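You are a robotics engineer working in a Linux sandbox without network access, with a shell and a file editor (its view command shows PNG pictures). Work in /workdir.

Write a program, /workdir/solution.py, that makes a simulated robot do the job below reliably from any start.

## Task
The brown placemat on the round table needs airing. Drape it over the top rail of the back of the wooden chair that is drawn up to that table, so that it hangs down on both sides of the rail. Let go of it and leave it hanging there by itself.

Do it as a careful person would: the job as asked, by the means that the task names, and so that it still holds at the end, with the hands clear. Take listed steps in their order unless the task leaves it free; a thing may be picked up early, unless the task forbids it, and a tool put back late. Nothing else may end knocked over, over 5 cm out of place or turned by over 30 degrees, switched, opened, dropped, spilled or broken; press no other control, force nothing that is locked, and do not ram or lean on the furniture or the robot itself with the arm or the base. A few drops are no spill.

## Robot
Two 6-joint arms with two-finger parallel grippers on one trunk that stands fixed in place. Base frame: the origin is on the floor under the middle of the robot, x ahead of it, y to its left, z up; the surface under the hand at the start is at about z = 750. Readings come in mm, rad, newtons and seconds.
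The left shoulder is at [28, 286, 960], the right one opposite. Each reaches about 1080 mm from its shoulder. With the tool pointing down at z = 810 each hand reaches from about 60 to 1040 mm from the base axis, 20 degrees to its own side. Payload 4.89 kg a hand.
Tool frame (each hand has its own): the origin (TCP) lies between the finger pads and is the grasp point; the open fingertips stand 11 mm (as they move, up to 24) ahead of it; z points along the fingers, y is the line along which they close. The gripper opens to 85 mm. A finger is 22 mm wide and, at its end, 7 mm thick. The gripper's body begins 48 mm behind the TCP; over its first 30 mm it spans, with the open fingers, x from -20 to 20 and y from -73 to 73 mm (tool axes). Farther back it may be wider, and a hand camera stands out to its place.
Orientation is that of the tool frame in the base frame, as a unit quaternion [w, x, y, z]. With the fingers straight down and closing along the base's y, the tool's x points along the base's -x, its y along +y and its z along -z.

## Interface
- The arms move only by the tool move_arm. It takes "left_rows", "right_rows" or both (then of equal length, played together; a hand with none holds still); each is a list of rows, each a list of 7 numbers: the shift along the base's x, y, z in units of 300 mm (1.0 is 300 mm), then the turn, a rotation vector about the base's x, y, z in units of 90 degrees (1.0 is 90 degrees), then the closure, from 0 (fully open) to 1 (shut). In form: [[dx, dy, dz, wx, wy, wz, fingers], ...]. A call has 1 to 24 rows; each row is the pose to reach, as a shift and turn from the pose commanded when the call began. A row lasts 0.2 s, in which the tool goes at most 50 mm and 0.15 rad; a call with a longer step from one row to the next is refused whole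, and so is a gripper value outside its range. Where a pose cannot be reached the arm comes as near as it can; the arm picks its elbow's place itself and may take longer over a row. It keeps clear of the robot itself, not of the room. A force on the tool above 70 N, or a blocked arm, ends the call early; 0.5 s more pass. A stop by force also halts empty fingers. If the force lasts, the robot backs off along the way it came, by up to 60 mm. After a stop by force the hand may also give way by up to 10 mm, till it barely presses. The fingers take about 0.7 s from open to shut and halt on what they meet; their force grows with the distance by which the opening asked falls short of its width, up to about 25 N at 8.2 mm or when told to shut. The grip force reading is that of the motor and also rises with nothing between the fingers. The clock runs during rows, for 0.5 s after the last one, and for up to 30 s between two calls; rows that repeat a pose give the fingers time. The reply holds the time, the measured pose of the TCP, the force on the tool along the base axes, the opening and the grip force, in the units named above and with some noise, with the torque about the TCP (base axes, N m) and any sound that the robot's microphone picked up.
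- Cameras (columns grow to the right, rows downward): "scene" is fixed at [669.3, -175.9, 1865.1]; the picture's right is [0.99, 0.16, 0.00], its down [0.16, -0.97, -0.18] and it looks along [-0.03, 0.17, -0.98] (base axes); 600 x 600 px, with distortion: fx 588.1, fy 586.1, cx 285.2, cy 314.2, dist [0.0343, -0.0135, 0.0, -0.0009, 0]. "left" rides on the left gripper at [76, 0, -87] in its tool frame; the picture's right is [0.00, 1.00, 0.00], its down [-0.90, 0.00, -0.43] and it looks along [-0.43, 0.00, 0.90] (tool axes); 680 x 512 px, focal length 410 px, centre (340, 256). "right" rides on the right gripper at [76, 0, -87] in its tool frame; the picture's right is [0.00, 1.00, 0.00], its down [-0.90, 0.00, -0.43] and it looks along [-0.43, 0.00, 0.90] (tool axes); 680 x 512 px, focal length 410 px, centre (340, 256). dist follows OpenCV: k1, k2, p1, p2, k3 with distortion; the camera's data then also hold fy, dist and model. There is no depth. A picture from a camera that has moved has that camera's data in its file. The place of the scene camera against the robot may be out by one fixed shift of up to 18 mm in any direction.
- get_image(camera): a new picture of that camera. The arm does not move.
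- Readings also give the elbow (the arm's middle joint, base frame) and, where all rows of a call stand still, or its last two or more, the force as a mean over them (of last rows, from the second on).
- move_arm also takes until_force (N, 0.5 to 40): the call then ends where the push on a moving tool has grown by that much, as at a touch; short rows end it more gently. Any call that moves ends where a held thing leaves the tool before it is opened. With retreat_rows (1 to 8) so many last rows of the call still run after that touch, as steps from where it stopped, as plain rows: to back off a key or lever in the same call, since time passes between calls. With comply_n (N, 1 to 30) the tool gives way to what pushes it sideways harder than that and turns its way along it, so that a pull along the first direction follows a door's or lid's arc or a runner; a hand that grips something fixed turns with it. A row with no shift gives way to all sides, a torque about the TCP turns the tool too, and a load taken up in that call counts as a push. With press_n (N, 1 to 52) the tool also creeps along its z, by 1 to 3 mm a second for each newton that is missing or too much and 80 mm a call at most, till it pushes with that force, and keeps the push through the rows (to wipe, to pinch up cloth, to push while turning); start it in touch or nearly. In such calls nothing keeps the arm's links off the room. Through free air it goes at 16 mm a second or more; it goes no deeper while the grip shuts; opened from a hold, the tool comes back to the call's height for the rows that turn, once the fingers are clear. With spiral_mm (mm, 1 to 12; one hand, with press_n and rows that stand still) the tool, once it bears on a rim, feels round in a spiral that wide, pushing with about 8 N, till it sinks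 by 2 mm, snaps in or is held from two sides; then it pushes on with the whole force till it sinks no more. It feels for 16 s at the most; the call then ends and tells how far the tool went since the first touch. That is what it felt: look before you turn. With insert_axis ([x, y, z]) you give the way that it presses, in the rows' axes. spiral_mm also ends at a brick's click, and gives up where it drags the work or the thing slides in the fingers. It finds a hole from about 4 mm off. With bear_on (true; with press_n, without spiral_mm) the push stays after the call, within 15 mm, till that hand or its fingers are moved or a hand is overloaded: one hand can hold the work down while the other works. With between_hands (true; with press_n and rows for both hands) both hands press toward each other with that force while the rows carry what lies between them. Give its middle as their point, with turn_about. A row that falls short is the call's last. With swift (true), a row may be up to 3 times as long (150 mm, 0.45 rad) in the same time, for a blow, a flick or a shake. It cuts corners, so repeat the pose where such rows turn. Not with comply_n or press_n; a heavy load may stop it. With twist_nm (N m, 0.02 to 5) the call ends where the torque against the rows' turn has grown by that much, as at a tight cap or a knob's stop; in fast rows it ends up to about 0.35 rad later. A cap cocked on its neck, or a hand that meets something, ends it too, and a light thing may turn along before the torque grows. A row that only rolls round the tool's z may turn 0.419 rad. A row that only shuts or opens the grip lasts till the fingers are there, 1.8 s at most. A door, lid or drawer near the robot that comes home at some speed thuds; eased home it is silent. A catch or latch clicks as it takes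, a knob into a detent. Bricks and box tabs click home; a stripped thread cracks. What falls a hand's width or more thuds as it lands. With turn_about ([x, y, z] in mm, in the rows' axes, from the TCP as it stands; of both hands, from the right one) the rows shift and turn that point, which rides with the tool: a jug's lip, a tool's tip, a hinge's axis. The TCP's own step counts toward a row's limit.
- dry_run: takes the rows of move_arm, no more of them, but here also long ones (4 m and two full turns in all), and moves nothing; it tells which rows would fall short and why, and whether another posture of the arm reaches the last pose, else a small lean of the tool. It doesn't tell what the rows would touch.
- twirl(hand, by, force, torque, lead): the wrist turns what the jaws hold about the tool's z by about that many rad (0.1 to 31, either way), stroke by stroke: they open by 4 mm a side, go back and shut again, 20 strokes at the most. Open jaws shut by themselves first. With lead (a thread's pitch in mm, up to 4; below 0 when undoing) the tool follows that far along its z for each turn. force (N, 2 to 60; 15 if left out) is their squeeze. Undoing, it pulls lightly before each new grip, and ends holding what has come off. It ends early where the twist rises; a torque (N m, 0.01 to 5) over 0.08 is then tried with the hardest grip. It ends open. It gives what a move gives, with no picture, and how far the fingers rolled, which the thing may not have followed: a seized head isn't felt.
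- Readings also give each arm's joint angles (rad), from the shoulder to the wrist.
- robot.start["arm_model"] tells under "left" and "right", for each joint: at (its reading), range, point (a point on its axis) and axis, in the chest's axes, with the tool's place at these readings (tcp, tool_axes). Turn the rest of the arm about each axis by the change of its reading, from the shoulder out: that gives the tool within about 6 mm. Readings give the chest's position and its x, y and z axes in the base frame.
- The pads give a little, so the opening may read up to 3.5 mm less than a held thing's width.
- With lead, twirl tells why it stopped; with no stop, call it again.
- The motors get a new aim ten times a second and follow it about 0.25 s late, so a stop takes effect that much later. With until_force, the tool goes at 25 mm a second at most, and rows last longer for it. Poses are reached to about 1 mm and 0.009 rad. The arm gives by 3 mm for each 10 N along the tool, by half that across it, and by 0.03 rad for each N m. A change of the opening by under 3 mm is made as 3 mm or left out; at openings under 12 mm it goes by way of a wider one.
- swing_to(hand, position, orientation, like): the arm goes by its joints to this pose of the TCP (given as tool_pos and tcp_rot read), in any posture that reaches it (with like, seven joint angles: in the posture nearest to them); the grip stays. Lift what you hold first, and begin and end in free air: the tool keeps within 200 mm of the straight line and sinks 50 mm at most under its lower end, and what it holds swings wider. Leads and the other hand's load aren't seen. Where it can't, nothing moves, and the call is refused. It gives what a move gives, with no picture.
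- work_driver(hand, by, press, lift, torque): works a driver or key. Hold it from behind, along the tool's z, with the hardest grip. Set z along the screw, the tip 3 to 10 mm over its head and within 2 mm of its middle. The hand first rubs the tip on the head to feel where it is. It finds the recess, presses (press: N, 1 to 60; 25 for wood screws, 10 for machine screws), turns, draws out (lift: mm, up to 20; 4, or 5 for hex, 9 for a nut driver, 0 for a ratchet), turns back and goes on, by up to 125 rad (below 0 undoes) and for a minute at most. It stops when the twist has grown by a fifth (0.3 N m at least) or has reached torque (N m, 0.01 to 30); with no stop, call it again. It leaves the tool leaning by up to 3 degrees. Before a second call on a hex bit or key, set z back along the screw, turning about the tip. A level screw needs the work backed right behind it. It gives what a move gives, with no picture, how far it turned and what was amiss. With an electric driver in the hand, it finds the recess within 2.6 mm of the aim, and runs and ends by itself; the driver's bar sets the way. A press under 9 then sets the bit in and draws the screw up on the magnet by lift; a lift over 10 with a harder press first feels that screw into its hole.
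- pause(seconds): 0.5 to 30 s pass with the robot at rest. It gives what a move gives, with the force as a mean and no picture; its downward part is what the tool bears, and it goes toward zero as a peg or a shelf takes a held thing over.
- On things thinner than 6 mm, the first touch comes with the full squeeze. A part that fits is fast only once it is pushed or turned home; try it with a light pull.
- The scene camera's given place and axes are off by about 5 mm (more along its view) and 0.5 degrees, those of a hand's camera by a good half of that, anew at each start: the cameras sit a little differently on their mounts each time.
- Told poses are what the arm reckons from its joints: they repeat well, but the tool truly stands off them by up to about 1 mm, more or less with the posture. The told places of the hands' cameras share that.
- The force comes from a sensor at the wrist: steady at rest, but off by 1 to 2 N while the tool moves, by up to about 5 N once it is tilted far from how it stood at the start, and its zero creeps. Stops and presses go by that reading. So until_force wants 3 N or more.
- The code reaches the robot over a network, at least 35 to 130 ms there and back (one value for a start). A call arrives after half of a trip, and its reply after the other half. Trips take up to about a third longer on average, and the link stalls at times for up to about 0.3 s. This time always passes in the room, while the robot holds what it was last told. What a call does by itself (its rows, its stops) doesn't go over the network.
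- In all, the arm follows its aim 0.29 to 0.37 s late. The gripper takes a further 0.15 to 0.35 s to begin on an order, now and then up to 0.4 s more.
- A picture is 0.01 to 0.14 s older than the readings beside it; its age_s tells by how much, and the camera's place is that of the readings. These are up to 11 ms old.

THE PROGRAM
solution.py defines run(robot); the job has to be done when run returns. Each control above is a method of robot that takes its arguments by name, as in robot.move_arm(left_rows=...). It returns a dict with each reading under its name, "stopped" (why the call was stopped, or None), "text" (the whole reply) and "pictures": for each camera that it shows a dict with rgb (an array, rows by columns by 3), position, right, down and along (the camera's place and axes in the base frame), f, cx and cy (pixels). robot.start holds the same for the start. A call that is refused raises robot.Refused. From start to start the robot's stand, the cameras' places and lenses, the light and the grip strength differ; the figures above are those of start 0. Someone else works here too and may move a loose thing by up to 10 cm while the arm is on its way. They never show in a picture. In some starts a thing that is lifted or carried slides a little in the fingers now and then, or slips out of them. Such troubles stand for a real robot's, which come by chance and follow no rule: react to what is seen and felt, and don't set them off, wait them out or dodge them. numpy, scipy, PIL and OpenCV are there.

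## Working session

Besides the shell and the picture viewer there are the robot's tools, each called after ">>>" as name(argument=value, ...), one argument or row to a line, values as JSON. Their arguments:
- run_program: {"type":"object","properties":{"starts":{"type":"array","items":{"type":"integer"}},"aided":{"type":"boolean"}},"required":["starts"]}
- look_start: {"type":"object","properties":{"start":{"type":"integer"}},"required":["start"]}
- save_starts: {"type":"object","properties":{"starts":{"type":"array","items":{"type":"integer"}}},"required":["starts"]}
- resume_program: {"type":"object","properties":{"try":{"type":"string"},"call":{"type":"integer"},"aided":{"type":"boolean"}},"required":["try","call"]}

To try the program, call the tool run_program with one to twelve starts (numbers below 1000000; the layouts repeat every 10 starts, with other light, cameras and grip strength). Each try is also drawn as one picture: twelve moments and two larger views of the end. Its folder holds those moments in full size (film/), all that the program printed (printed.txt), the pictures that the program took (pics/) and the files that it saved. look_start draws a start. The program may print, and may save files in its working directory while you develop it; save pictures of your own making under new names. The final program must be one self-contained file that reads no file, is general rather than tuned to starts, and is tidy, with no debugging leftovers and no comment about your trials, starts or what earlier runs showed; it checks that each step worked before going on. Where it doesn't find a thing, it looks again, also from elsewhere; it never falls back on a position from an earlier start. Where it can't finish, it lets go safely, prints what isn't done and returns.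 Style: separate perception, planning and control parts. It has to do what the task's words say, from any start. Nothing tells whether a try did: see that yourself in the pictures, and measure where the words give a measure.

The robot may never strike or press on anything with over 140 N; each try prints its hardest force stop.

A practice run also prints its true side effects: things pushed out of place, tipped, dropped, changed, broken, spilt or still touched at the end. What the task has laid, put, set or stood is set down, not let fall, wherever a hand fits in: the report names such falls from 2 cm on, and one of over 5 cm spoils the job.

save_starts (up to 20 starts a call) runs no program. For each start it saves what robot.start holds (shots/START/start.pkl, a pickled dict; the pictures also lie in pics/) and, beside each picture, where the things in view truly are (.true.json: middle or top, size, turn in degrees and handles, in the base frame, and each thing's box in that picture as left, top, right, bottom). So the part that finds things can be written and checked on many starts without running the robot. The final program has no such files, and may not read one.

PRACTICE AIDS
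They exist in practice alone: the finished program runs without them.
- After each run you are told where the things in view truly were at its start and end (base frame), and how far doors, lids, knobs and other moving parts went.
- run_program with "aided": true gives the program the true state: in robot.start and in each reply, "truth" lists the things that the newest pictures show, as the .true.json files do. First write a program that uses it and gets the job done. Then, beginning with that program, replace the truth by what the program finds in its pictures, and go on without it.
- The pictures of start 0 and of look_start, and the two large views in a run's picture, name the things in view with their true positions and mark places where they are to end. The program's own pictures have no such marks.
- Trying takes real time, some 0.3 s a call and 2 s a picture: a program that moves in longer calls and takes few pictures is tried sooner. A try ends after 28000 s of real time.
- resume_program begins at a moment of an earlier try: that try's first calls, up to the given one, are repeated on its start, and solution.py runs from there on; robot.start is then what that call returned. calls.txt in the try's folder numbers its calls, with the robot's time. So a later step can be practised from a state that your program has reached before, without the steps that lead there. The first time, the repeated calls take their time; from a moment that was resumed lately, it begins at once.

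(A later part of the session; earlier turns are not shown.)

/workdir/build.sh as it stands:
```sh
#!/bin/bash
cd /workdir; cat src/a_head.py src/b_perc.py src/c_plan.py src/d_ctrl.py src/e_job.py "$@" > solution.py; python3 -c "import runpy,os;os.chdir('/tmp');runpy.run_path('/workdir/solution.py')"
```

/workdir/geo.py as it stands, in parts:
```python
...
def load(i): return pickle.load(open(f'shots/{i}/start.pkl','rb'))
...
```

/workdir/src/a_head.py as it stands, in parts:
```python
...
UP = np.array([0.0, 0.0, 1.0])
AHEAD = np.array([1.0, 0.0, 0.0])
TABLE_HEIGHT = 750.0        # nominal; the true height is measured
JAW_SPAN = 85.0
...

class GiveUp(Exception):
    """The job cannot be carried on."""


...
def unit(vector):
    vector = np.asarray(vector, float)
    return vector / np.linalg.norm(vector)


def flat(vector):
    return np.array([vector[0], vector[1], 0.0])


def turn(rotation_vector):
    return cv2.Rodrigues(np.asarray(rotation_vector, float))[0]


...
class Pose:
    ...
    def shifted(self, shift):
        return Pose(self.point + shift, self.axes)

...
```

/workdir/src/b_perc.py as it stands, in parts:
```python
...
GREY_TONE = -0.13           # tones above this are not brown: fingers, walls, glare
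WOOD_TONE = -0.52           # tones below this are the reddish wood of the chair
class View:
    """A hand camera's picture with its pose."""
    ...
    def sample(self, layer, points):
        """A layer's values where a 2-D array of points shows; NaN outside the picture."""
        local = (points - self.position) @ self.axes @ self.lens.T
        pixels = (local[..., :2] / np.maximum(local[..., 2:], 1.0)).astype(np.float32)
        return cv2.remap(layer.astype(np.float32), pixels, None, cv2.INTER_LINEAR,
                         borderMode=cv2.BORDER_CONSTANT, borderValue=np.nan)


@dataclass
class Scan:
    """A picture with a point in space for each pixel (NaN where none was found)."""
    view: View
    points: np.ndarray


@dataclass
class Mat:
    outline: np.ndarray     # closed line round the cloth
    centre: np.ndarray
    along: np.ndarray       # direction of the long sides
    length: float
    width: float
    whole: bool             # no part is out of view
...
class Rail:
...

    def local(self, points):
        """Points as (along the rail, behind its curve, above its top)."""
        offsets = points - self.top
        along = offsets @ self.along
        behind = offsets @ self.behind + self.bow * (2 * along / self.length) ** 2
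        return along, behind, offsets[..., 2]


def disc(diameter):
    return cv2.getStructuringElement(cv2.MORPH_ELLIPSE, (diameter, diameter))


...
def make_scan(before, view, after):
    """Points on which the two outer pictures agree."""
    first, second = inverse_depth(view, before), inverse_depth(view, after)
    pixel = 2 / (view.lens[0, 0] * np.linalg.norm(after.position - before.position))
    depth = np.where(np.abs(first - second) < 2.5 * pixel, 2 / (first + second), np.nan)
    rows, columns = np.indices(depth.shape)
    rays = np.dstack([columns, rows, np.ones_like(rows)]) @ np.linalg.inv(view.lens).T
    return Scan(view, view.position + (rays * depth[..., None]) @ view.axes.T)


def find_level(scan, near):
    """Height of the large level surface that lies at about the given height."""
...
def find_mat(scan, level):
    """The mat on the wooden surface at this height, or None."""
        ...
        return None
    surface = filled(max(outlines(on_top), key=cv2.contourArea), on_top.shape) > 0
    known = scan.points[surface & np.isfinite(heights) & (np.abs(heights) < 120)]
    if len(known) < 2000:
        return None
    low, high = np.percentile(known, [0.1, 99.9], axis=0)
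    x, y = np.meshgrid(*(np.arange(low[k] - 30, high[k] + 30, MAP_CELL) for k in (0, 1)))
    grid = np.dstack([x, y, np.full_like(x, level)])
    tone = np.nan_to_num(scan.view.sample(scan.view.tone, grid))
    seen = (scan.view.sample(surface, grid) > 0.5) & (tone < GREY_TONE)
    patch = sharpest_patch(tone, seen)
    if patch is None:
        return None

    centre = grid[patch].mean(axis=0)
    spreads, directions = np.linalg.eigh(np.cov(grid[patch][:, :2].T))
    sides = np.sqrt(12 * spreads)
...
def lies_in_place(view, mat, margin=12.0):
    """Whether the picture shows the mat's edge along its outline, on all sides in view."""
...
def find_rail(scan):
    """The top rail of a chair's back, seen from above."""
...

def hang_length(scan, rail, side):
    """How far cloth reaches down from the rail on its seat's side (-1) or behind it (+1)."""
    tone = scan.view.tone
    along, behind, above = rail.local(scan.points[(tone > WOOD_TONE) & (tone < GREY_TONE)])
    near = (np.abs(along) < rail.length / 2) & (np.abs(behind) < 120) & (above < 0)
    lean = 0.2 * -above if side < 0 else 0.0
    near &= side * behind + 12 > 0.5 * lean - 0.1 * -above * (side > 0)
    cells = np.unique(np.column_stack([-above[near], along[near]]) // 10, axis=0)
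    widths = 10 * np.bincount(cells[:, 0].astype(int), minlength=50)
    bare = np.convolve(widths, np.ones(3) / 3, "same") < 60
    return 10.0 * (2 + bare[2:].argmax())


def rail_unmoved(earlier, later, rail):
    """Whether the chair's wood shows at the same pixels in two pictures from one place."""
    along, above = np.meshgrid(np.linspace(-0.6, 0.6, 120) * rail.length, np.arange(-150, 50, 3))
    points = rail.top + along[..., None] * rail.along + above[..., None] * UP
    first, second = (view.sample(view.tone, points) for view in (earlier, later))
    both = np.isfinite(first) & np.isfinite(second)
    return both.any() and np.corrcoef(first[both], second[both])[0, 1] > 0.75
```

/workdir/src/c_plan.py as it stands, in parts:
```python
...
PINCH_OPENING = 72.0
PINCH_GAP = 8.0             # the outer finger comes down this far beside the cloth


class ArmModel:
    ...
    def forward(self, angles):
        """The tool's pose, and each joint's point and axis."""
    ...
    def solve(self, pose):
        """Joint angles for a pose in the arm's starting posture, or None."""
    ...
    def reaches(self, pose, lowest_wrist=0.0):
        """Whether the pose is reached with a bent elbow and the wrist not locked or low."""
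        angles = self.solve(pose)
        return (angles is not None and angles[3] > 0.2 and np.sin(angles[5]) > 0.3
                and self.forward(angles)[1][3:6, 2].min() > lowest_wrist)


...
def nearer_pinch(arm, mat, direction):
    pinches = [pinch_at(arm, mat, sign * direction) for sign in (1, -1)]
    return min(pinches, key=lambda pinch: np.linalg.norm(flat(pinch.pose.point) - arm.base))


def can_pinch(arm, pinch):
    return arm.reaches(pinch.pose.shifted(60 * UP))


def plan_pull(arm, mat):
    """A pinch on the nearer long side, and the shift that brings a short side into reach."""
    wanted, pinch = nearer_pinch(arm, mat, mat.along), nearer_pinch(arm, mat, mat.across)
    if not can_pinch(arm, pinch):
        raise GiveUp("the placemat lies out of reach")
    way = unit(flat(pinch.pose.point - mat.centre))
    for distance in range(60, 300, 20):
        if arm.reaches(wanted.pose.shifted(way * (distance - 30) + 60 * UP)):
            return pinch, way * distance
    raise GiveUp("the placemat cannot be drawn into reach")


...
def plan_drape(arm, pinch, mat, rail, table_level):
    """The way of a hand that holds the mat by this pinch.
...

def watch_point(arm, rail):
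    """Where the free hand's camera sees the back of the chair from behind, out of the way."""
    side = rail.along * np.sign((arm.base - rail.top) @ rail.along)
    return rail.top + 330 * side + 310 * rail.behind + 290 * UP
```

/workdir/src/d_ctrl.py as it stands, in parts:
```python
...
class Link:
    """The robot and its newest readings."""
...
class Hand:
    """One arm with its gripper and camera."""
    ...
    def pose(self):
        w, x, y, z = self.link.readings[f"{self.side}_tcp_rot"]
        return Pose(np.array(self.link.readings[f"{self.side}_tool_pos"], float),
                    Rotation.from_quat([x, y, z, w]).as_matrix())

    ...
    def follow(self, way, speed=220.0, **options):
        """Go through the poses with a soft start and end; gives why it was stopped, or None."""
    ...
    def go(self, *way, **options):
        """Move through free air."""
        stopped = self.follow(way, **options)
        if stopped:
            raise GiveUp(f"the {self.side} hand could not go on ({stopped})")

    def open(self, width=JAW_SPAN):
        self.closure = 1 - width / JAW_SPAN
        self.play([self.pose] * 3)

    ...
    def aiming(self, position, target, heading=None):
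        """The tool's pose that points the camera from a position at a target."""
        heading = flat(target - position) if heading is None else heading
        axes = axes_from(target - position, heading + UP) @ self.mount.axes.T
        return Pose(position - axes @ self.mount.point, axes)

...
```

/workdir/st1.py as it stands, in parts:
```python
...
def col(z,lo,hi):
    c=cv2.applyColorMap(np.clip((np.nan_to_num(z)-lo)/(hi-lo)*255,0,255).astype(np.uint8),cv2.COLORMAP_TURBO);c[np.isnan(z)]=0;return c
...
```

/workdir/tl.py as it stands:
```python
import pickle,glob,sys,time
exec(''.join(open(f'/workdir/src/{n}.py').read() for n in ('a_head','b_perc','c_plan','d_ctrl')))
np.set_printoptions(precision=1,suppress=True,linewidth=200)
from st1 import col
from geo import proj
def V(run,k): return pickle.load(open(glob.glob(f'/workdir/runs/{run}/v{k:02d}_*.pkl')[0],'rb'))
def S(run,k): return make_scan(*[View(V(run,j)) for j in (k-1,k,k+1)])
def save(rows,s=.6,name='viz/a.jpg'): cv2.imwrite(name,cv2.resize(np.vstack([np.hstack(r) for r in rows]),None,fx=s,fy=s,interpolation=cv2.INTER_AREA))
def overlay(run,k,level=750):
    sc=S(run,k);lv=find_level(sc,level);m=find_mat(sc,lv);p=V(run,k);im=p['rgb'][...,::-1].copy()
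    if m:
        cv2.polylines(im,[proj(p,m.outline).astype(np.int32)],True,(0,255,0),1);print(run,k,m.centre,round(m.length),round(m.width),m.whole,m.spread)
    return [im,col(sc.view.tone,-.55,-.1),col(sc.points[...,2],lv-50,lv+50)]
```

View /workdir/runs/008_start20/film.png

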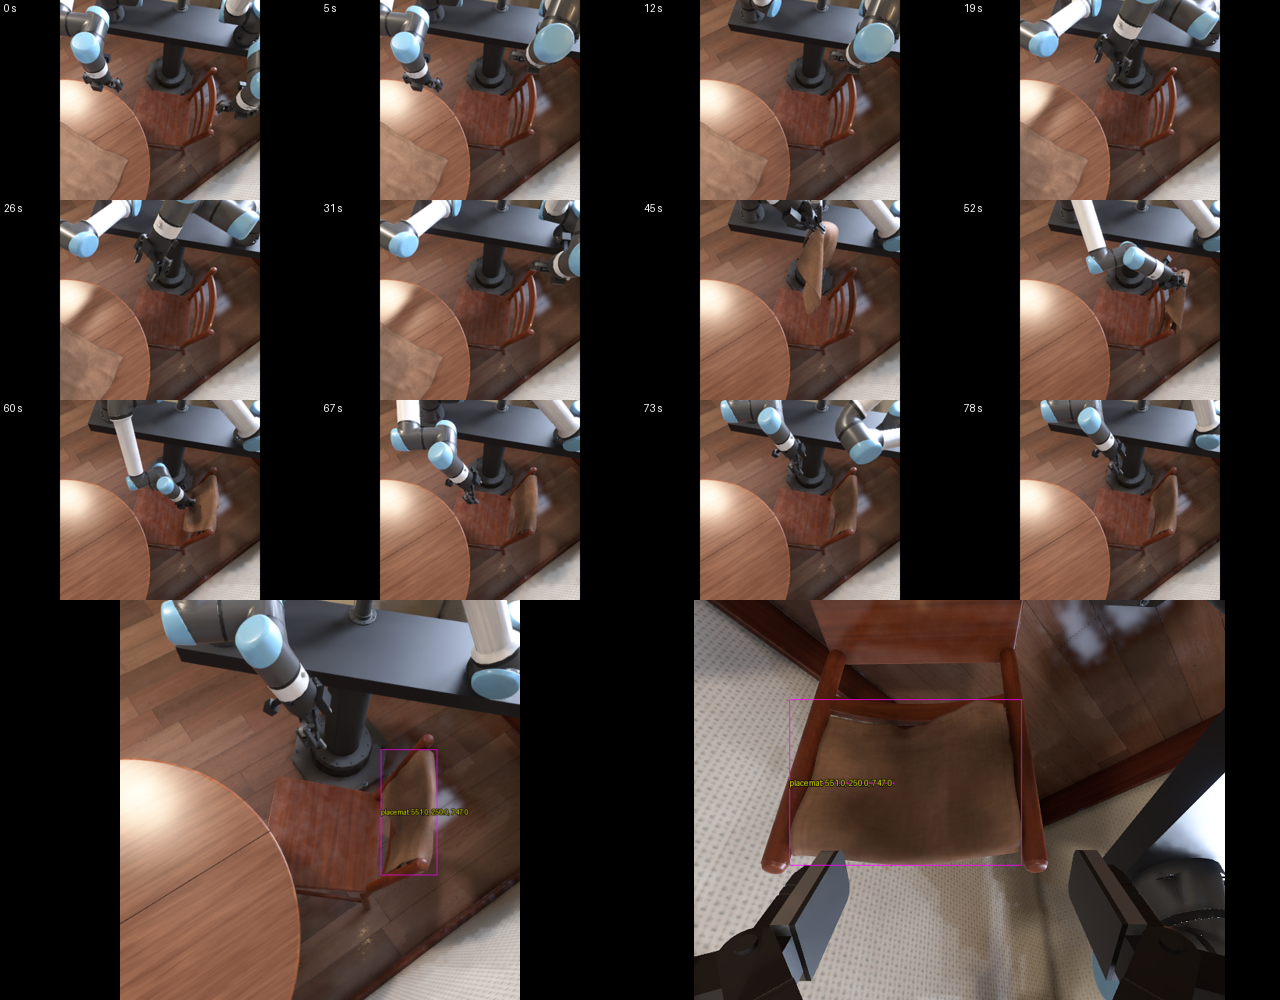

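```bash
cd /workdir && cat runs/008_start20/log.txt; cat runs/008_start20/printed.txt; cat geo.py; cat sheet.py; nproc; python3 -c "import cv2,scipy,numpy;print(cv2.__version__,scipy.__version__,numpy.__version__)"
```

```text
   2.1 left 7 [561.7, 275.3, 1210.1] F [1.0, 0.7, 0.3] w 85.1 q [0.017, 0.339, 0.0, 0.946, 0.843, 1.562, 0.014]  
   view 1 left 
   3.8 left 4 [562.4, 210.3, 1210.3] F [0.2, -0.1, -0.2] w 85.1 q [0.122, 0.396, 0.0, 0.866, 0.82, 1.518, 0.11]  
   view 2 left 
   5.4 left 4 [562.0, 144.6, 1209.5] F [0.6, 0.0, 0.8] w 85.1 q [0.223, 0.473, 0.0, 0.756, 0.789, 1.475, 0.208]  
   view 3 left 
rail Rail(top=array([546.3, 265.5, 844.7]), behind=array([-0.1,  1. ,  0. ]), length=np.float64(368.1026636130549), bow=np.float64(30.986507052870472), post_top=np.float64(873.9300489425345), seat=array([558.7,   2.6, 447.7]))
   8.2 right 8 [735.1, -312.3, 1281.9] F [-0.1, -0.2, 0.0] w 85.1 q [-0.045, 0.36, 0.0, 0.855, 1.445, 1.557, -0.045]  
   view 4 right 
   10.0 right 5 [734.4, -420.5, 1281.5] F [-0.1, 1.1, 0.2] w 85.1 q [-0.218, 0.33, 0.0, 0.897, 1.454, 1.525, -0.216]  
   view 5 right 
   11.8 right 5 [734.9, -528.2, 1281.9] F [-0.1, -0.3, -0.2] w 85.1 q [-0.386, 0.368, 0.0, 0.836, 1.408, 1.487, -0.372]  
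   view 6 right 
mat [1015.2 -373.   750.2] 462.6 322.3 True True
   15.5 left 12 [642.7, -66.1, 1215.2] F [0.3, 0.0, -1.1] w 85.1 q [0.485, 0.344, 0.0, 1.192, 2.059, 1.47, -0.178]  
   19.3 right 15 [955.1, -560.6, 800.6] F [0.5, -0.1, -0.5] w 71.9 q [-0.304, 1.278, 0.0, 0.396, 1.67, 1.573, 0.005]  
   21.7 right 4 [955.1, -560.5, 767.8] F [0.9, -0.2, 1.2] w 72.3 q [-0.305, 1.297, 0.0, 0.442, 1.74, 1.569, 0.003] stopped in row 3 (right hand): the force on the tool changed by as much as was asked; the commanded pose now lies on the row's line, as far along as the tool got 
   view 7 left 
in place True
   25.9 right 5 [955.5, -559.3, 776.3] F [0.5, 2.2, 7.6] w 7.9 q [-0.304, 1.283, 0.0, 0.452, 1.744, 1.569, 0.003]  
pinch [ 954.6 -560.5  750.2] 166.6 397.1 True
   29.0 left 12 [584.2, 151.4, 1204.8] F [1.1, -0.1, 0.2] w 85.1 q [0.197, 0.515, 0.0, 0.703, 0.784, 1.461, 0.229]  
   view 8 left 
   30.8 left 4 [581.0, 217.8, 1205.3] F [0.8, -0.3, 0.4] w 85.1 q [0.098, 0.435, 0.0, 0.824, 0.815, 1.503, 0.138]  
   view 9 left 
   33.4 left 4 [578.4, 282.4, 1203.9] F [0.3, 0.4, 0.0] w 85.1 q [0.0, 0.375, 0.0, 0.913, 0.845, 1.555, 0.045]  
   view 10 left 
rail Rail(top=array([546.7, 265.2, 845.1]), behind=array([-0.1,  1. ,  0. ]), length=np.float64(368.01692999389854), bow=np.float64(31.853102013645767), post_top=np.float64(873.4504237547075), seat=array([560.3,  -1. , 443.5]))
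   37.0 left 11 [282.8, 488.8, 1093.4] F [0.6, -0.5, -0.9] w 85.1 q [-1.529, -0.878, 0.0, 2.169, 0.99, 1.208, -2.286]  
   view 11 left 
   41.1 right 16 [817.9, -276.8, 1094.2] F [1.4, -0.5, -2.6] w 4.0 q [-0.094, 0.66, 0.0, 0.833, 1.449, 1.232, -0.07]  
   45.0 right 16 [559.6, 18.0, 1342.3] F [2.0, 0.5, -3.4] w 4.0 q [0.25, 0.206, 0.0, 1.058, 1.461, 0.81, 0.283]  
   view 12 left 
unmoved True
   48.9 right 14 [544.2, 307.9, 1333.0] F [3.1, 2.3, -4.5] w 4.0 q [0.599, 0.613, 0.0, 0.899, 2.48, 0.634, 1.065]  
   52.4 right 14 [548.2, 243.7, 1026.0] F [2.8, 1.3, -3.9] w 4.0 q [0.555, 0.621, 0.0, 1.477, 2.704, 0.773, 0.768]  
   55.9 right 14 [554.9, 106.5, 780.0] F [2.0, 0.5, -2.3] w 4.0 q [0.421, 0.777, 0.0, 1.78, 2.852, 0.932, 0.469]  
   59.6 right 4 [551.7, 158.2, 726.7] F [2.1, 1.0, -1.1] w 4.0 q [0.518, 0.913, 0.0, 1.634, 2.848, 1.031, 0.55]  
lay None True
   61.6 right 3 [551.7, 158.2, 726.7] F [2.2, 0.3, -1.6] w 41.9 q [0.518, 0.913, 0.0, 1.634, 2.848, 1.031, 0.55]  
   63.3 right 5 [556.5, 83.4, 833.4] F [1.5, 0.3, -2.9] w 41.9 q [0.408, 0.634, 0.0, 1.787, 2.658, 1.002, 0.428]  
   67.0 right 15 [632.0, -23.3, 1021.3] F [0.9, 0.3, -2.3] w 85.1 q [0.253, 0.387, 0.0, 1.511, 2.0, 1.114, -1.347]  
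   view 13 right 
   68.7 right 4 [561.5, -26.1, 1021.1] F [1.9, 0.3, -2.4] w 85.1 q [0.279, 0.244, 0.0, 1.71, 2.07, 1.115, -1.316]  
   view 14 right 
   70.3 right 4 [491.1, -29.6, 1021.0] F [1.5, 0.2, -2.3] w 85.1 q [0.316, 0.103, 0.0, 1.883, 2.121, 1.129, -1.269]  
   view 15 right 
   73.2 left 4 [241.4, 439.9, 1092.9] F [0.4, -0.1, -0.7] w 85.1 q [-2.246, -1.189, 0.0, 2.117, 0.468, 1.487, -2.969]  
   view 16 left 
   75.7 left 4 [282.6, 490.0, 1093.1] F [-0.4, -0.6, -1.3] w 85.1 q [-1.531, -0.874, 0.0, 2.169, 0.991, 1.21, -2.29]  
   view 17 left 
   77.4 left 4 [334.9, 549.7, 1093.3] F [0.4, -0.7, -0.5] w 85.1 q [-1.309, -0.614, 0.0, 2.124, 1.293, 1.154, -2.058]  
   view 18 left 
hang 250.0 90.0
import pickle, numpy as np, cv2
np.set_printoptions(precision=1,suppress=True)
def load(i): return pickle.load(open(f'shots/{i}/start.pkl','rb'))
def KD(p):
    K=np.array([[p['f'],0,p['cx']],[0,p.get('fy',p['f']),p['cy']],[0,0,1.]]); D=np.array(p.get('dist',np.zeros(5)),float); return K,D
def Rm(p): return np.array([p['right'],p['down'],p['along']],float)
def ray(p,uv):
    K,D=KD(p); n=cv2.undistortPoints(np.array(uv,float).reshape(-1,1,2),K,D).reshape(-1,2)
    d=np.c_[n,np.ones(len(n))]@Rm(p); return d/np.linalg.norm(d,axis=1,keepdims=True)
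def onz(p,uv,z):
    d=ray(p,uv); o=np.array(p['position']); return o+d*((z-o[2])/d[:,2])[:,None]
def proj(p,X):
    K,D=KD(p); c=(np.array(X,float).reshape(-1,3)-p['position'])@Rm(p).T
    return cv2.projectPoints(c,np.zeros(3),np.zeros(3),K,D)[0].reshape(-1,2)
def tri(obs):
    A=np.zeros((3,3));b=np.zeros(3)
    for p,uv in obs:
        d=ray(p,uv)[0];M=np.eye(3)-np.outer(d,d);A+=M;b+=M@np.array(p['position'])
    X=np.linalg.solve(A,b)
    return X,[float(np.linalg.norm(proj(p,X)[0]-uv).round(1)) for p,uv in obs]
import sys,glob,cv2,numpy as np,os
def sheet(files,out,cols=3,w=560):
    ims=[]
    for f in files:
        im=cv2.imread(f);h=int(w*512/680);s=min(w/im.shape[1],h/im.shape[0]);im=cv2.resize(im,None,fx=s,fy=s,interpolation=cv2.INTER_AREA)
        c=np.zeros((h,w,3),np.uint8);c[:im.shape[0],:im.shape[1]]=im[:h,:w]
        cv2.putText(c,'/'.join(f.split('/')[-3::2]) if 'runs' in f else os.path.basename(f),(4,16),0,.5,(0,255,255),1);ims.append(c)
    while len(ims)%cols:ims.append(ims[0]*0)
    cv2.imwrite(out,np.vstack([np.hstack(ims[i:i+cols]) for i in range(0,len(ims),cols)]),[cv2.IMWRITE_JPEG_QUALITY,88])
if __name__=='__main__':
    sheet(sys.argv[3:],'viz/s.jpg',int(sys.argv[1]),int(sys.argv[2]))
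2
4.12.0 1.16.1 2.3.5
```

View /workdir/start0/pics/000_scene.png

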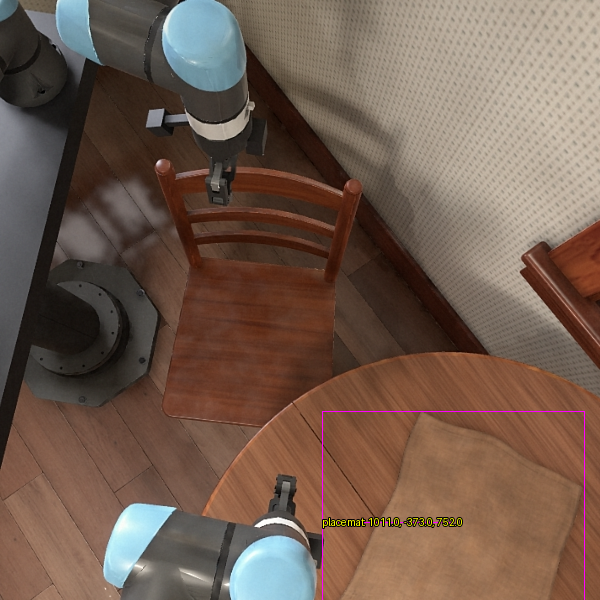

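```bash
cd /workdir && cat > t_g1.py <<'E'
from tl import *
rows=[]
for s in (27,30,22):
    run=f'008_start{s}'
    vs=[View(V(run,k)) for k in (4,5,6)]
    x,y=np.meshgrid(np.arange(650,1450,2.),np.arange(-900,-50,2.));g=np.dstack([x,y,np.full_like(x,750)])
    T=[np.nan_to_num(v.sample(v.tone,g),nan=0) for v in vs]
    rgb=np.dstack([np.nan_to_num(vs[1].sample(vs[1].rgb[...,c],g)) for c in (2,1,0)]).astype(np.uint8)
    rows.append([rgb]+[col(t,-.6,-.15) for t in T]+[col(np.min(T,axis=0),-.6,-.15)])
save(rows,.8)
E
python3 t_g1.py
```

```text
(no output)
```

View /workdir/viz/a.jpg

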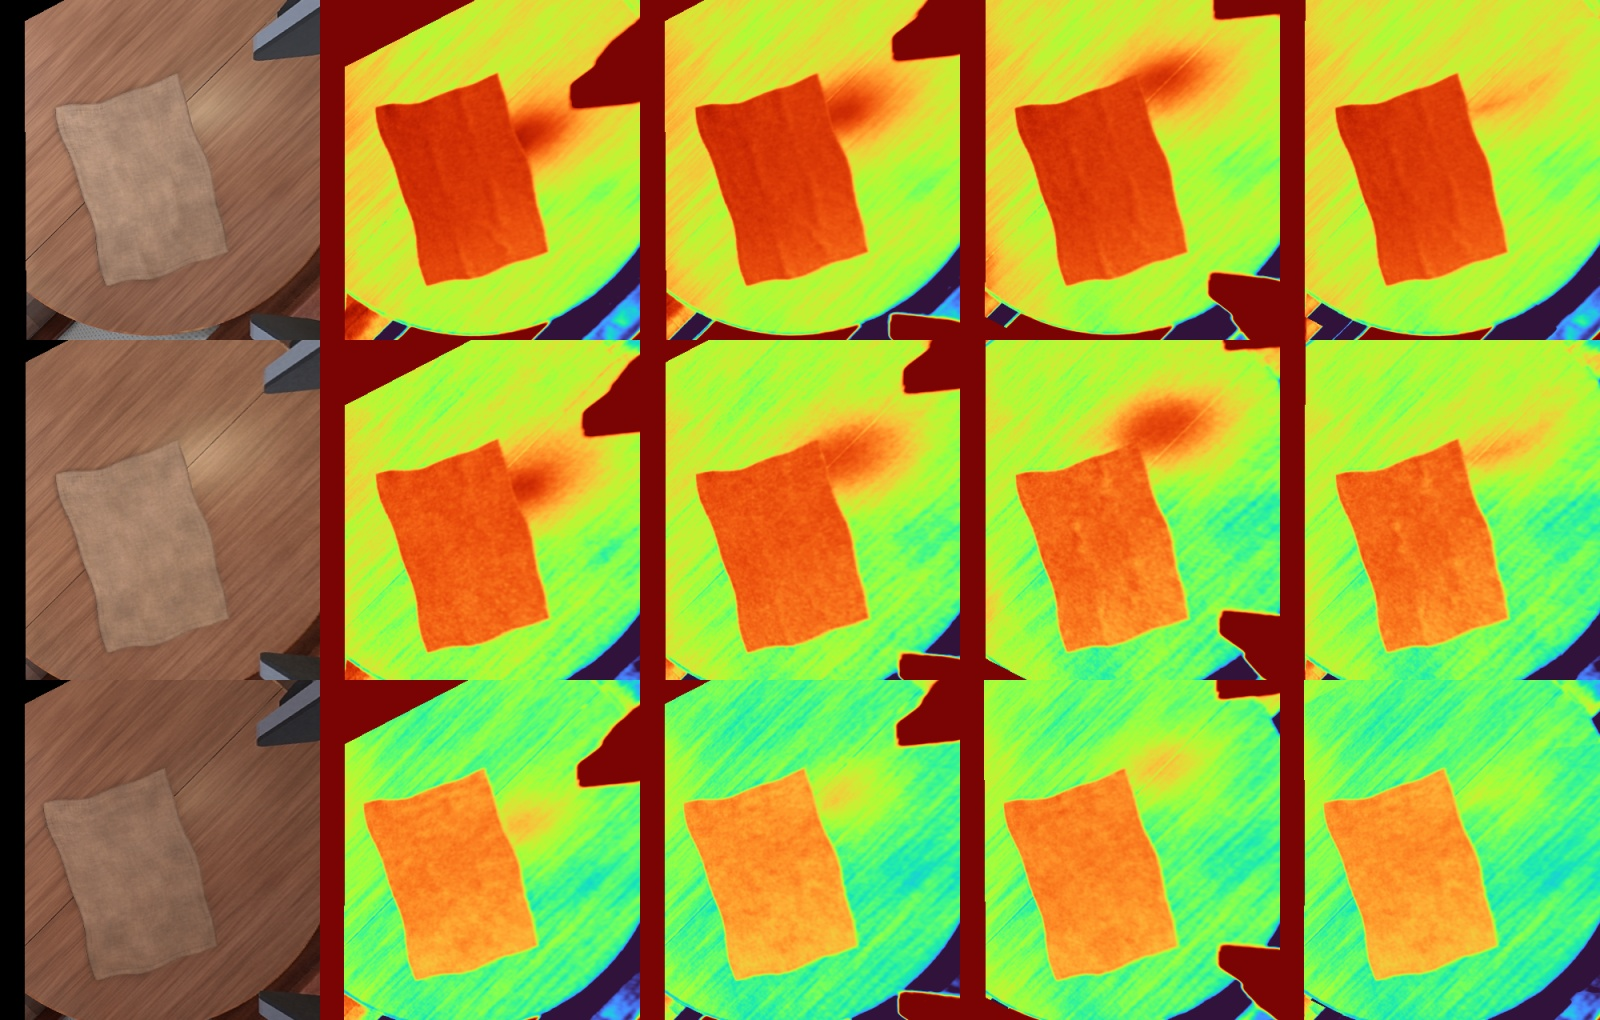

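```bash
cd /workdir && cat > t_k.py <<'E'
from tl import *
st=pickle.load(open('shots/0/start.pkl','rb'))
class R: start=st
L=Hand(Link(R),'left');Rr=Hand(Link(R),'right')
np.set_printoptions(precision=2)
for off in ([0,0,0],[0,-72,0],[-36,-36,0],[-100,-36,0],[0,100,0]):
  top=np.array([549,268,849.])+off
  for a,b,c in ((220,250,550),(150,280,500),(120,300,420),(60,280,400),(0,250,350),(30,300,300),(80,330,420)):
    pos=top+[-a,b,c]
    for tgt in (top-60*UP,top+[0,-200,250]):
      p=L.aiming(pos,tgt);q=L.arm.solve(p)
      if q is None: print(off,(a,b,c),'none');continue
      pts=L.arm.forward(q)[1]
      wall=939+0.691*off[0]+0.722*off[1]
      print(off,(a,b,c),'tcp',p.point.round(),'q',q,'wall',round(wall-max(np.vstack([pts[3:],p.point])@[.691,.722,0])),'wz',pts[3:,2].max().round()) if off==[0,0,0] else print(q[:2],end=' ')
  print()
print(st['arm_model']['left'])
E
python3 t_k.py
```

```text
[0, 0, 0] (220, 250, 550) tcp [ 383.  457. 1318.] q [-0.58 -0.36  0.    1.39  1.04  1.52 -1.43] wall 344 wz 1559.0
[0, 0, 0] (220, 250, 550) tcp [ 378.  418. 1370.] q [-0.92 -0.37  0.    1.27  0.61  1.05 -2.11] wall 349 wz 1600.0
[0, 0, 0] (150, 280, 500) tcp [ 438.  475. 1269.] q [-0.55 -0.27  0.    1.47  1.2   1.5  -1.63] wall 290 wz 1511.0
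[0, 0, 0] (150, 280, 500) tcp [ 433.  440. 1329.] q [-0.83 -0.23  0.    1.32  0.71  1.01 -2.21] wall 280 wz 1556.0
[0, 0, 0] (120, 300, 420) tcp [ 462.  486. 1196.] q [-0.59 -0.26  0.    1.66  1.37  1.43 -1.78] wall 260 wz 1438.0
[0, 0, 0] (120, 300, 420) tcp [ 456.  456. 1265.] q [-0.86 -0.18  0.    1.47  0.75  0.94 -2.38] wall 239 wz 1484.0
[0, 0, 0] (60, 280, 400) tcp [ 507.  464. 1172.] q [-0.46 -0.15  0.    1.63  1.45  1.46 -1.83] wall 245 wz 1416.0
[0, 0, 0] (60, 280, 400) tcp [ 503.  434. 1247.] q [-0.72 -0.06  0.    1.43  0.82  0.92 -2.35] wall 212 wz 1463.0
[0, 0, 0] (0, 250, 350) tcp [ 549.  433. 1122.] q [-0.35 -0.05  0.    1.66  1.58  1.47 -1.93] wall 236 wz 1385.0
[0, 0, 0] (0, 250, 350) tcp [ 549.  403. 1207.] q [-0.6   0.07  0.    1.42  0.87  0.86 -2.41] wall 184 wz 1414.0
[0, 0, 0] (30, 300, 300) tcp [ 529.  473. 1085.] q [-0.53 -0.07  0.    1.78  1.6   1.34 -2.01] wall 209 wz 1384.0
[0, 0, 0] (30, 300, 300) tcp [ 526.  455. 1170.] q [-0.75  0.08  0.    1.53  0.8   0.85 -2.59] wall 164 wz 1383.0
[0, 0, 0] (80, 330, 420) tcp [ 490.  511. 1198.] q [-0.61 -0.16  0.    1.57  1.35  1.41 -1.95] wall 219 wz 1442.0
[0, 0, 0] (80, 330, 420) tcp [ 486.  485. 1266.] q [-0.83 -0.04  0.    1.34  0.71  0.97 -2.44] wall 190 wz 1487.0

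[-0.36 -0.37] [-0.71 -0.44] [-0.37 -0.29] [-0.67 -0.31] [-0.42 -0.29] [-0.72 -0.27] [-0.31 -0.17] [-0.59 -0.14] [-0.21 -0.05] [-0.48  0.01] [-0.38 -0.1 ] [-0.64 -0.  ] [-0.46 -0.2 ] [-0.71 -0.13] 
[-0.54 -0.45] [-0.95 -0.46] [-0.51 -0.37] [-0.84 -0.34] [-0.56 -0.36] [-0.87 -0.29] [-0.42 -0.25] [-0.71 -0.18] [-0.3  -0.14] [-0.58 -0.04] [-0.49 -0.18] [-0.75 -0.03] [-0.59 -0.27] [-0.84 -0.15] 
[-0.73 -0.59] [-1.32 -0.56] [-0.64 -0.52] [-1.05 -0.45] [-0.69 -0.52] [-1.04 -0.41] [-0.5  -0.41] [-0.83 -0.31] [-0.36 -0.3 ] [-0.67 -0.18] [-0.58 -0.35] [-0.86 -0.16] [-0.7  -0.42] [-0.97 -0.27] 
[-0.84 -0.29] [-1.11 -0.23] [-0.77 -0.2 ] [-1.   -0.09] [-0.79 -0.17] [-1.   -0.02] [-0.66 -0.09] [-0.87  0.07] [-0.54 -0.  ] [-0.75  0.19] [-0.7   0.01] [-0.88  0.23] [-0.78 -0.06] [-0.96  0.12] 
{'at': [0.23091, 0.07453, 0.0, 1.66138, 1.73538, 1.57097, 0.23143], 'range': [[-2.96706, 2.96706], [-1.65806, 1.95477], [0.0, 0.0], [0.03491, 2.86234], [-1.15192, 4.76475], [-2.96706, 2.96706], [-3.05433, 3.05433]], 'point': [[60.0, 420.0, 0.0], [28.4, 285.7, 0.0], [28.4, 285.7, 0.0], [89.2, 405.9, 423.8], [465.6, 317.4, 359.4], [436.6, 193.8, 359.4], [533.9, 170.9, 259.3]], 'axis': [[0.0, 0.0, -1.0], [0.2289, 0.9734, 0.0], [0.0, 0.0, 0.0], [0.2289, 0.9734, 0.0], [-0.2289, -0.9734, 0.0], [0.9734, -0.2289, -0.0006], [0.0006, -0.0002, 1.0]], 'slides': [False, False, False, False, False, False, False], 'tcp': [533.8, 171.0, 117.3], 'tool_axes': [[-1.0, -0.0005, 0.0006], [-0.0005, 1.0, 0.0002], [-0.0006, 0.0002, -1.0]]}
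```

```bash
cd /workdir && python3 sheet.py 3 520 shots/{0,1,2}/pics/000_left.png shots/{3,4,5}/pics/000_scene.png 2>&1 || ls shots/0 shots/0/*
```

```text
(no output)
```

View /workdir/viz/s.jpg

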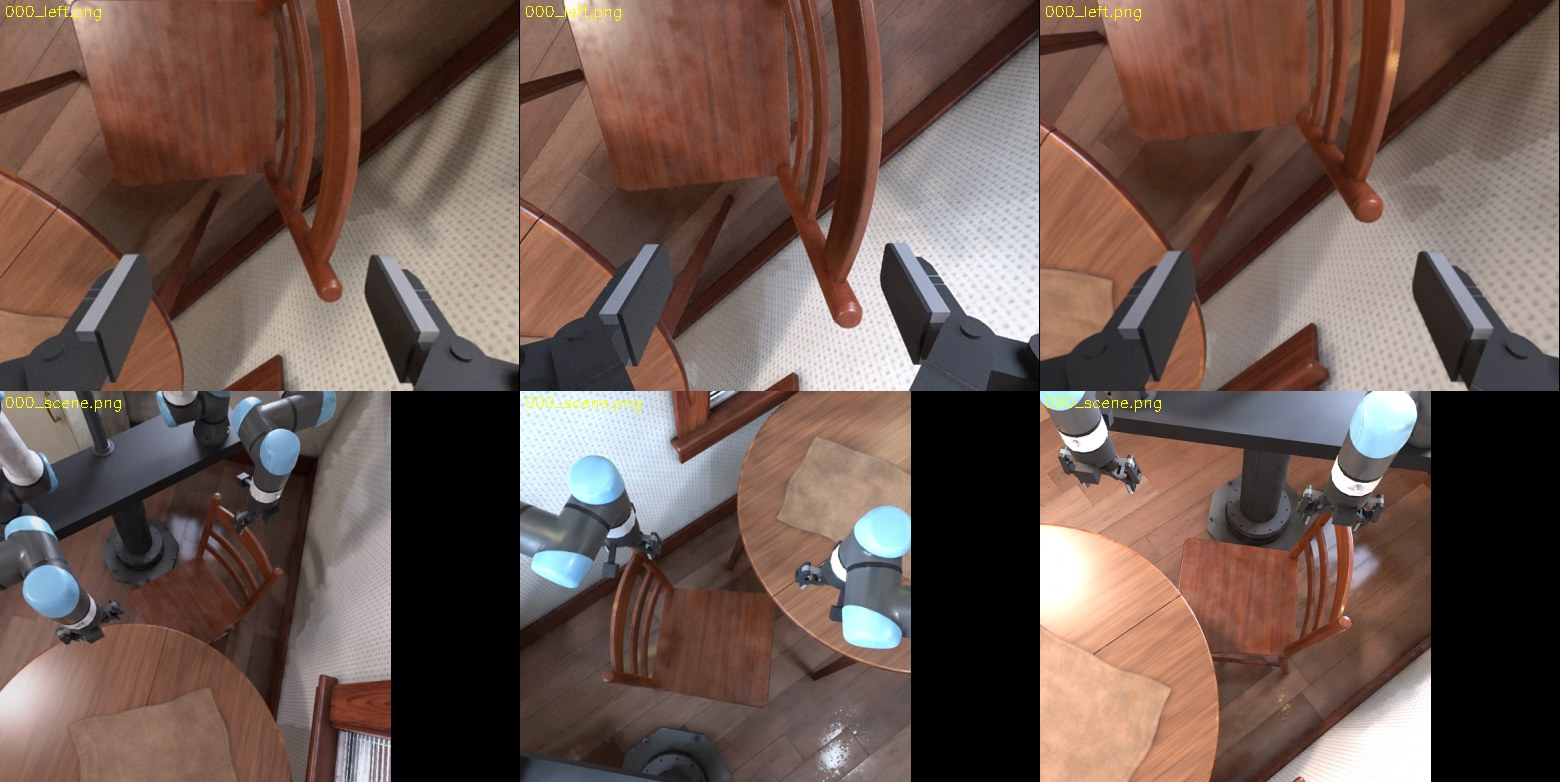

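```bash
cd /workdir && cp -r src src_v1 && python3 - <<'E'
import re
p='src/b_perc.py';s=open(p).read()
s=s.replace('''class Scan:
    """A picture with a point in space for each pixel (NaN where none was found)."""
    view: View
    points: np.ndarray
''','''class Scan:
    """Three pictures, with a point in space (or NaN) for each pixel of the middle one."""
    views: list
    points: np.ndarray

    @property
    def view(self):
        return self.views[1]

    def tone_at(self, points):
        """The lowest tone of the three: glare moves with the camera, so it drops out."""
        return np.fmin.reduce([view.sample(view.tone, points) for view in self.views])
''')
s=s.replace("return Scan(view, view.position + (rays * depth[..., None]) @ view.axes.T)","return Scan([before, view, after], view.position + (rays * depth[..., None]) @ view.axes.T)")
s=s.replace("tone = np.nan_to_num(scan.view.sample(scan.view.tone, grid))","tone = np.nan_to_num(scan.tone_at(grid))")
i=s.index('def hang_length');j=s.index('def rail_unmoved')
s=s[:i]+'''def hang_length(view, rail):
    """How far cloth reaches down from the rail, on the side from which it is seen."""
    along, drop = np.meshgrid(np.linspace(-0.4, 0.4, 60) * rail.length, np.arange(15.0, 400, 3))
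    from_behind = (view.position - rail.top) @ rail.behind > 0
    # Behind the rail cloth hangs plumb; in front it lies on the sloping back.
    out = 12 + 0 * drop if from_behind else -12 - 0.2 * drop
    tone = view.sample(view.tone, rail.points(along, out, -drop))
    bare = ~((tone > WOOD_TONE) & (tone < GREY_TONE))
    bare[-1] = True
    return float(np.percentile(drop[bare.argmax(axis=0), 0], 70))


'''+s[j:]
i=s.index('    def local(self, points):');j=s.index('def disc(')
s=s[:i]+'''    def points(self, along, behind, above):
        """Points at these distances along the rail, behind its curve and above its top."""
        behind = behind - self.bow * (2 * along / self.length) ** 2
        return self.top + np.stack([along, behind, above], axis=-1) @ [self.along, self.behind, UP]


'''+s[j:]
s=s.replace('''    points = rail.top + along[..., None] * rail.along + above[..., None] * UP
''','''    points = rail.points(along, 0 * along, above)
''')
open(p,'w').write(s)

p='src/c_plan.py';s=open(p).read()
s=s.replace('''        return (angles is not None and angles[3] > 0.2 and np.sin(angles[5]) > 0.3
''','''        return (angles is not None and angles[1] > -0.55 and angles[3] > 0.15 and np.sin(angles[5]) > 0.3
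''')
s=s.replace("return arm.reaches(pinch.pose.shifted(60 * UP))","return arm.reaches(pinch.pose.shifted(HOVER * UP))")
s=s.replace("way * (distance - 30) + 60 * UP","way * (distance - 30) + HOVER * UP")
s=s.replace('''PINCH_GAP = 8.0             # the outer finger comes down this far beside the cloth
''','''PINCH_GAP = 8.0             # the outer finger comes down this far beside the cloth
HOVER = 45.0                # height from which the hand feels its way down
''')
i=s.index('def watch_point')
s=s[:i]+'''def behind_chair(arm, rail, aside, behind, above):
    """A place behind the chair's back, to the side on which the arm stands."""
    side = rail.along * np.sign((arm.base - rail.top) @ rail.along)
    return rail.top + aside * side + behind * rail.behind + above * UP


'''
open(p,'w').write(s)

p='src/a_head.py';s=open(p).read()
s=s.replace('''class GiveUp(Exception):
    """The job cannot be carried on."""
''','''class Setback(Exception):
    """A step did not work; the job can be taken up again."""


class GiveUp(Exception):
    """The job cannot be carried on."""
''')
open(p,'w').write(s)
E
cat > src/e_job.py <<'E'
# =============================================================================
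# The job
# =============================================================================

ATTEMPTS = 6
LEAST_HANG = 100.0


class Job:
    def __init__(self, robot):
        self.link = Link(robot)
        self.worker, self.watcher = Hand(self.link, "right"), Hand(self.link, "left")
        self.table_level = TABLE_HEIGHT
        self.rail = None

    def look_for_rail(self):
        hand = self.watcher
        ahead = hand.arm.base * 0.5 + 500 * AHEAD + 850 * UP
        left = np.cross(UP, AHEAD)
        looks = [(ahead + shift, AHEAD) for shift in (0, -150 * left, -120 * AHEAD, 120 * left)]
        if self.rail:
            looks.insert(0, (self.rail.top - 50 * self.rail.behind, self.rail.along))
        for target, heading in looks:
            rail = find_rail(hand.scan(target + 470 * UP, target, heading))
            if rail:
                self.rail = rail
                return
        raise GiveUp("the chair's back was not found")

    def look_for_mat(self):
        hand = self.worker
        targets = [hand.arm.base + turn(bearing * UP) @ (1000 * AHEAD) for bearing in (0, 0.25, -0.3)]
        seen = None
        for _ in range(4):
            target = flat(seen.centre) if seen else targets.pop(0)
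            target = target + self.table_level * UP
            way = unit(flat(target - hand.arm.base))
            scan = hand.scan(target - 420 * way + 600 * UP, target + 40 * way)
            self.table_level = find_level(scan, TABLE_HEIGHT) or self.table_level
            mat = find_mat(scan, self.table_level)
            if mat and mat.whole:
                return mat
            seen = mat
            if not (seen or targets):
                break
        raise GiveUp("the placemat was not found")

    def take_hold(self, pinch, mat):
        hand, seat = self.worker, flat(self.rail.seat)
        self.watcher.go(self.watcher.aiming(seat + 1250 * UP, mat.centre + 150 * unit(flat(mat.centre) - seat)))
        hand.closure = 1 - PINCH_OPENING / JAW_SPAN
        hand.go(pinch.pose.shifted(200 * UP + 100 * unit(flat(hand.arm.base - pinch.pose.point))),
                pinch.pose.shifted(HOVER * UP))
        if not hand.follow([pinch.pose.shifted(-15 * UP)], until_force=4):
            raise Setback("the fingers did not meet the table")
        if not lies_in_place(self.watcher.view(), mat):
            raise Setback("the placemat has been moved")
        if not hand.pinch():
            raise Setback("the fingers shut on nothing")

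    def draw_closer(self, mat):
        hand = self.worker
        pinch, shift = plan_pull(hand.arm, mat)
        self.take_hold(pinch, mat)
        hand.go(hand.pose.shifted(8 * UP), hand.pose.shifted(8 * UP + shift), speed=100)
        self.let_go()

    def carry(self, way, **options):
        stopped = self.worker.follow(way, **options)
        if not self.worker.holds:
            raise Setback("the placemat slipped out of the fingers")
        if stopped and "until_force" not in options:
            raise GiveUp(f"the placemat could not be carried on ({stopped})")

    def drape(self, pinch, mat):
        for _ in range(3):
            self.look_for_rail()
            rail = self.rail
            self.watcher.go(self.watcher.aiming(behind_chair(self.watcher.arm, rail, 150, 330, 500), rail.top))
            earlier = self.watcher.view()
            plan = plan_drape(self.worker.arm, pinch, mat, rail, self.table_level)
            self.carry(plan.lift, speed=180)
            if rail_unmoved(earlier, self.watcher.view(), rail):
                self.carry(plan.cross, speed=130)
                self.carry(plan.lower, speed=150)
                self.carry(plan.lay, until_force=6)
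                return
            self.carry(plan.lift[1:2], speed=180)
        raise GiveUp("the chair does not stay in its place")

    def let_go(self):
        hand = self.worker
        if hand.closure == 1.0:
            hand.open(42)
        hand.go(hand.pose.shifted(-130 * hand.pose.axes[:, 2]))
        hand.closure = 0.0

    def hangs(self):
        rail = self.rail
        self.worker.go(self.worker.aiming(rail.top - 400 * rail.behind + 220 * UP, rail.top - 90 * UP))
        self.watcher.go(self.watcher.aiming(behind_chair(self.watcher.arm, rail, 60, 300, 330), rail.top - 90 * UP))
        return min([hang_length(hand.view(), rail) for hand in (self.worker, self.watcher)]) > LEAST_HANG

    def do(self):
        self.look_for_rail()
        for _ in range(ATTEMPTS):
            try:
                mat = self.look_for_mat()
                pinch = nearer_pinch(self.worker.arm, mat, mat.along)
                if not can_pinch(self.worker.arm, pinch):
                    self.draw_closer(mat)
                    continue
                self.take_hold(pinch, mat)
                self.drape(pinch, mat)
                self.let_go()
                if self.hangs():
                    return
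                raise GiveUp("the placemat does not hang on both sides")
            except Setback as reason:
                print("Trying again:", reason)
                self.let_go()
        raise GiveUp("too many attempts")


def run(robot):
    try:
        Job(robot).do()
    except (GiveUp, robot.Refused) as reason:
        print("Not done:", reason)
E
cat > src/z_dev.py <<'E'


# ---- development only
import pickle as _pk
np.set_printoptions(precision=1, suppress=True, linewidth=200)
_log = open("log.txt", "w")
def note(*a):
    print(*[round(x, 1) if isinstance(x, float) else x for x in a], file=_log, flush=True)
_move, _n = Link.move, [0]
def _logged_move(self, **k):
    s = _move(self, **k); r = self.readings
    h = "left" if "left_rows" in k else "right"
    note("  ", r["time_s"], h, len(k[h + "_rows"]), r[h + "_tool_pos"], "F", r[h + "_ft_force"], "w", r[h + "_width"], "q", r[h + "_joint angles"], (s or "")[:150], [l for l in r["text"].split("\n") if "sound" in l or "heard" in l] or "")
    return s
Link.move = _logged_move
def _view(self, camera):
    r = self.robot.get_image(camera=camera); p = r["pictures"][camera]
    _n[0] += 1
    _pk.dump(dict(p, truth=r.get("truth")), open(f"v{_n[0]:02d}_{camera}.pkl", "wb"))
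    note("   view", _n[0], camera, [(t["centre"], t.get("own_corners")) for t in r.get("truth") or []] or "")
    return View(p)
Link.view = _view
def _show(v):
    if isinstance(v, Mat):
        return f"{v.centre} {v.length:.0f}x{v.width:.0f} along {v.along*100} whole {v.whole} spread {v.spread}"
    if isinstance(v, Rail):
        return f"{v.top} behind {v.behind*100} len {v.length:.0f} bow {v.bow:.0f} post {v.post_top:.0f} seat {v.seat}"
    if isinstance(v, Pinch):
        return f"{v.pose.point} {v.to_middle:.0f} {v.to_end:.0f}"
    return v
def _wrap(name):
    f = globals()[name]
    def g(*a, **k):
        v = f(*a, **k); note(name, _show(v)); return v
    globals()[name] = g
for _name in "find_mat find_rail find_level lies_in_place rail_unmoved hang_length nearer_pinch can_pinch free_length heap_pinch".split():
    if _name in globals():
        _wrap(_name)
E
./build.sh src/z_dev.py && python3 - <<'E'
import os;os.chdir('/workdir')
exec(open('tl.py').read())
for s in range(20,32):
    run=f'008_start{s}'
    sc=S(run,5);lv=find_level(sc,750);m=find_mat(sc,lv);print(s,round(lv),m.centre,round(m.length),round(m.width),m.whole,m.spread)
E
```

```text
20 750 [1015.  -372.5  750.2] 463 321 True True
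21 758 [1007.  -449.7  757.6] 459 319 True True
22 747 [ 982.6 -408.9  747.2] 461 320 True True
23 747 [1018.7 -375.3  747.4] 464 322 True True
24 758 [1007.4 -448.3  758.2] 459 317 True True
25 743 [ 971.4 -406.9  743.4] 465 323 True True
26 752 [1008.8 -375.4  752.1] 461 319 True True
27 747 [1011.  -445.4  746.8] 462 319 True True
28 756 [ 974.  -411.8  756. ] 459 319 True True
29 757 [1006.9 -377.   756.6] 458 317 True True
30 750 [1010.4 -379.4  749.6] 460 319 True True
31 751 [1012.7 -449.1  750.7] 461 320 True True
```

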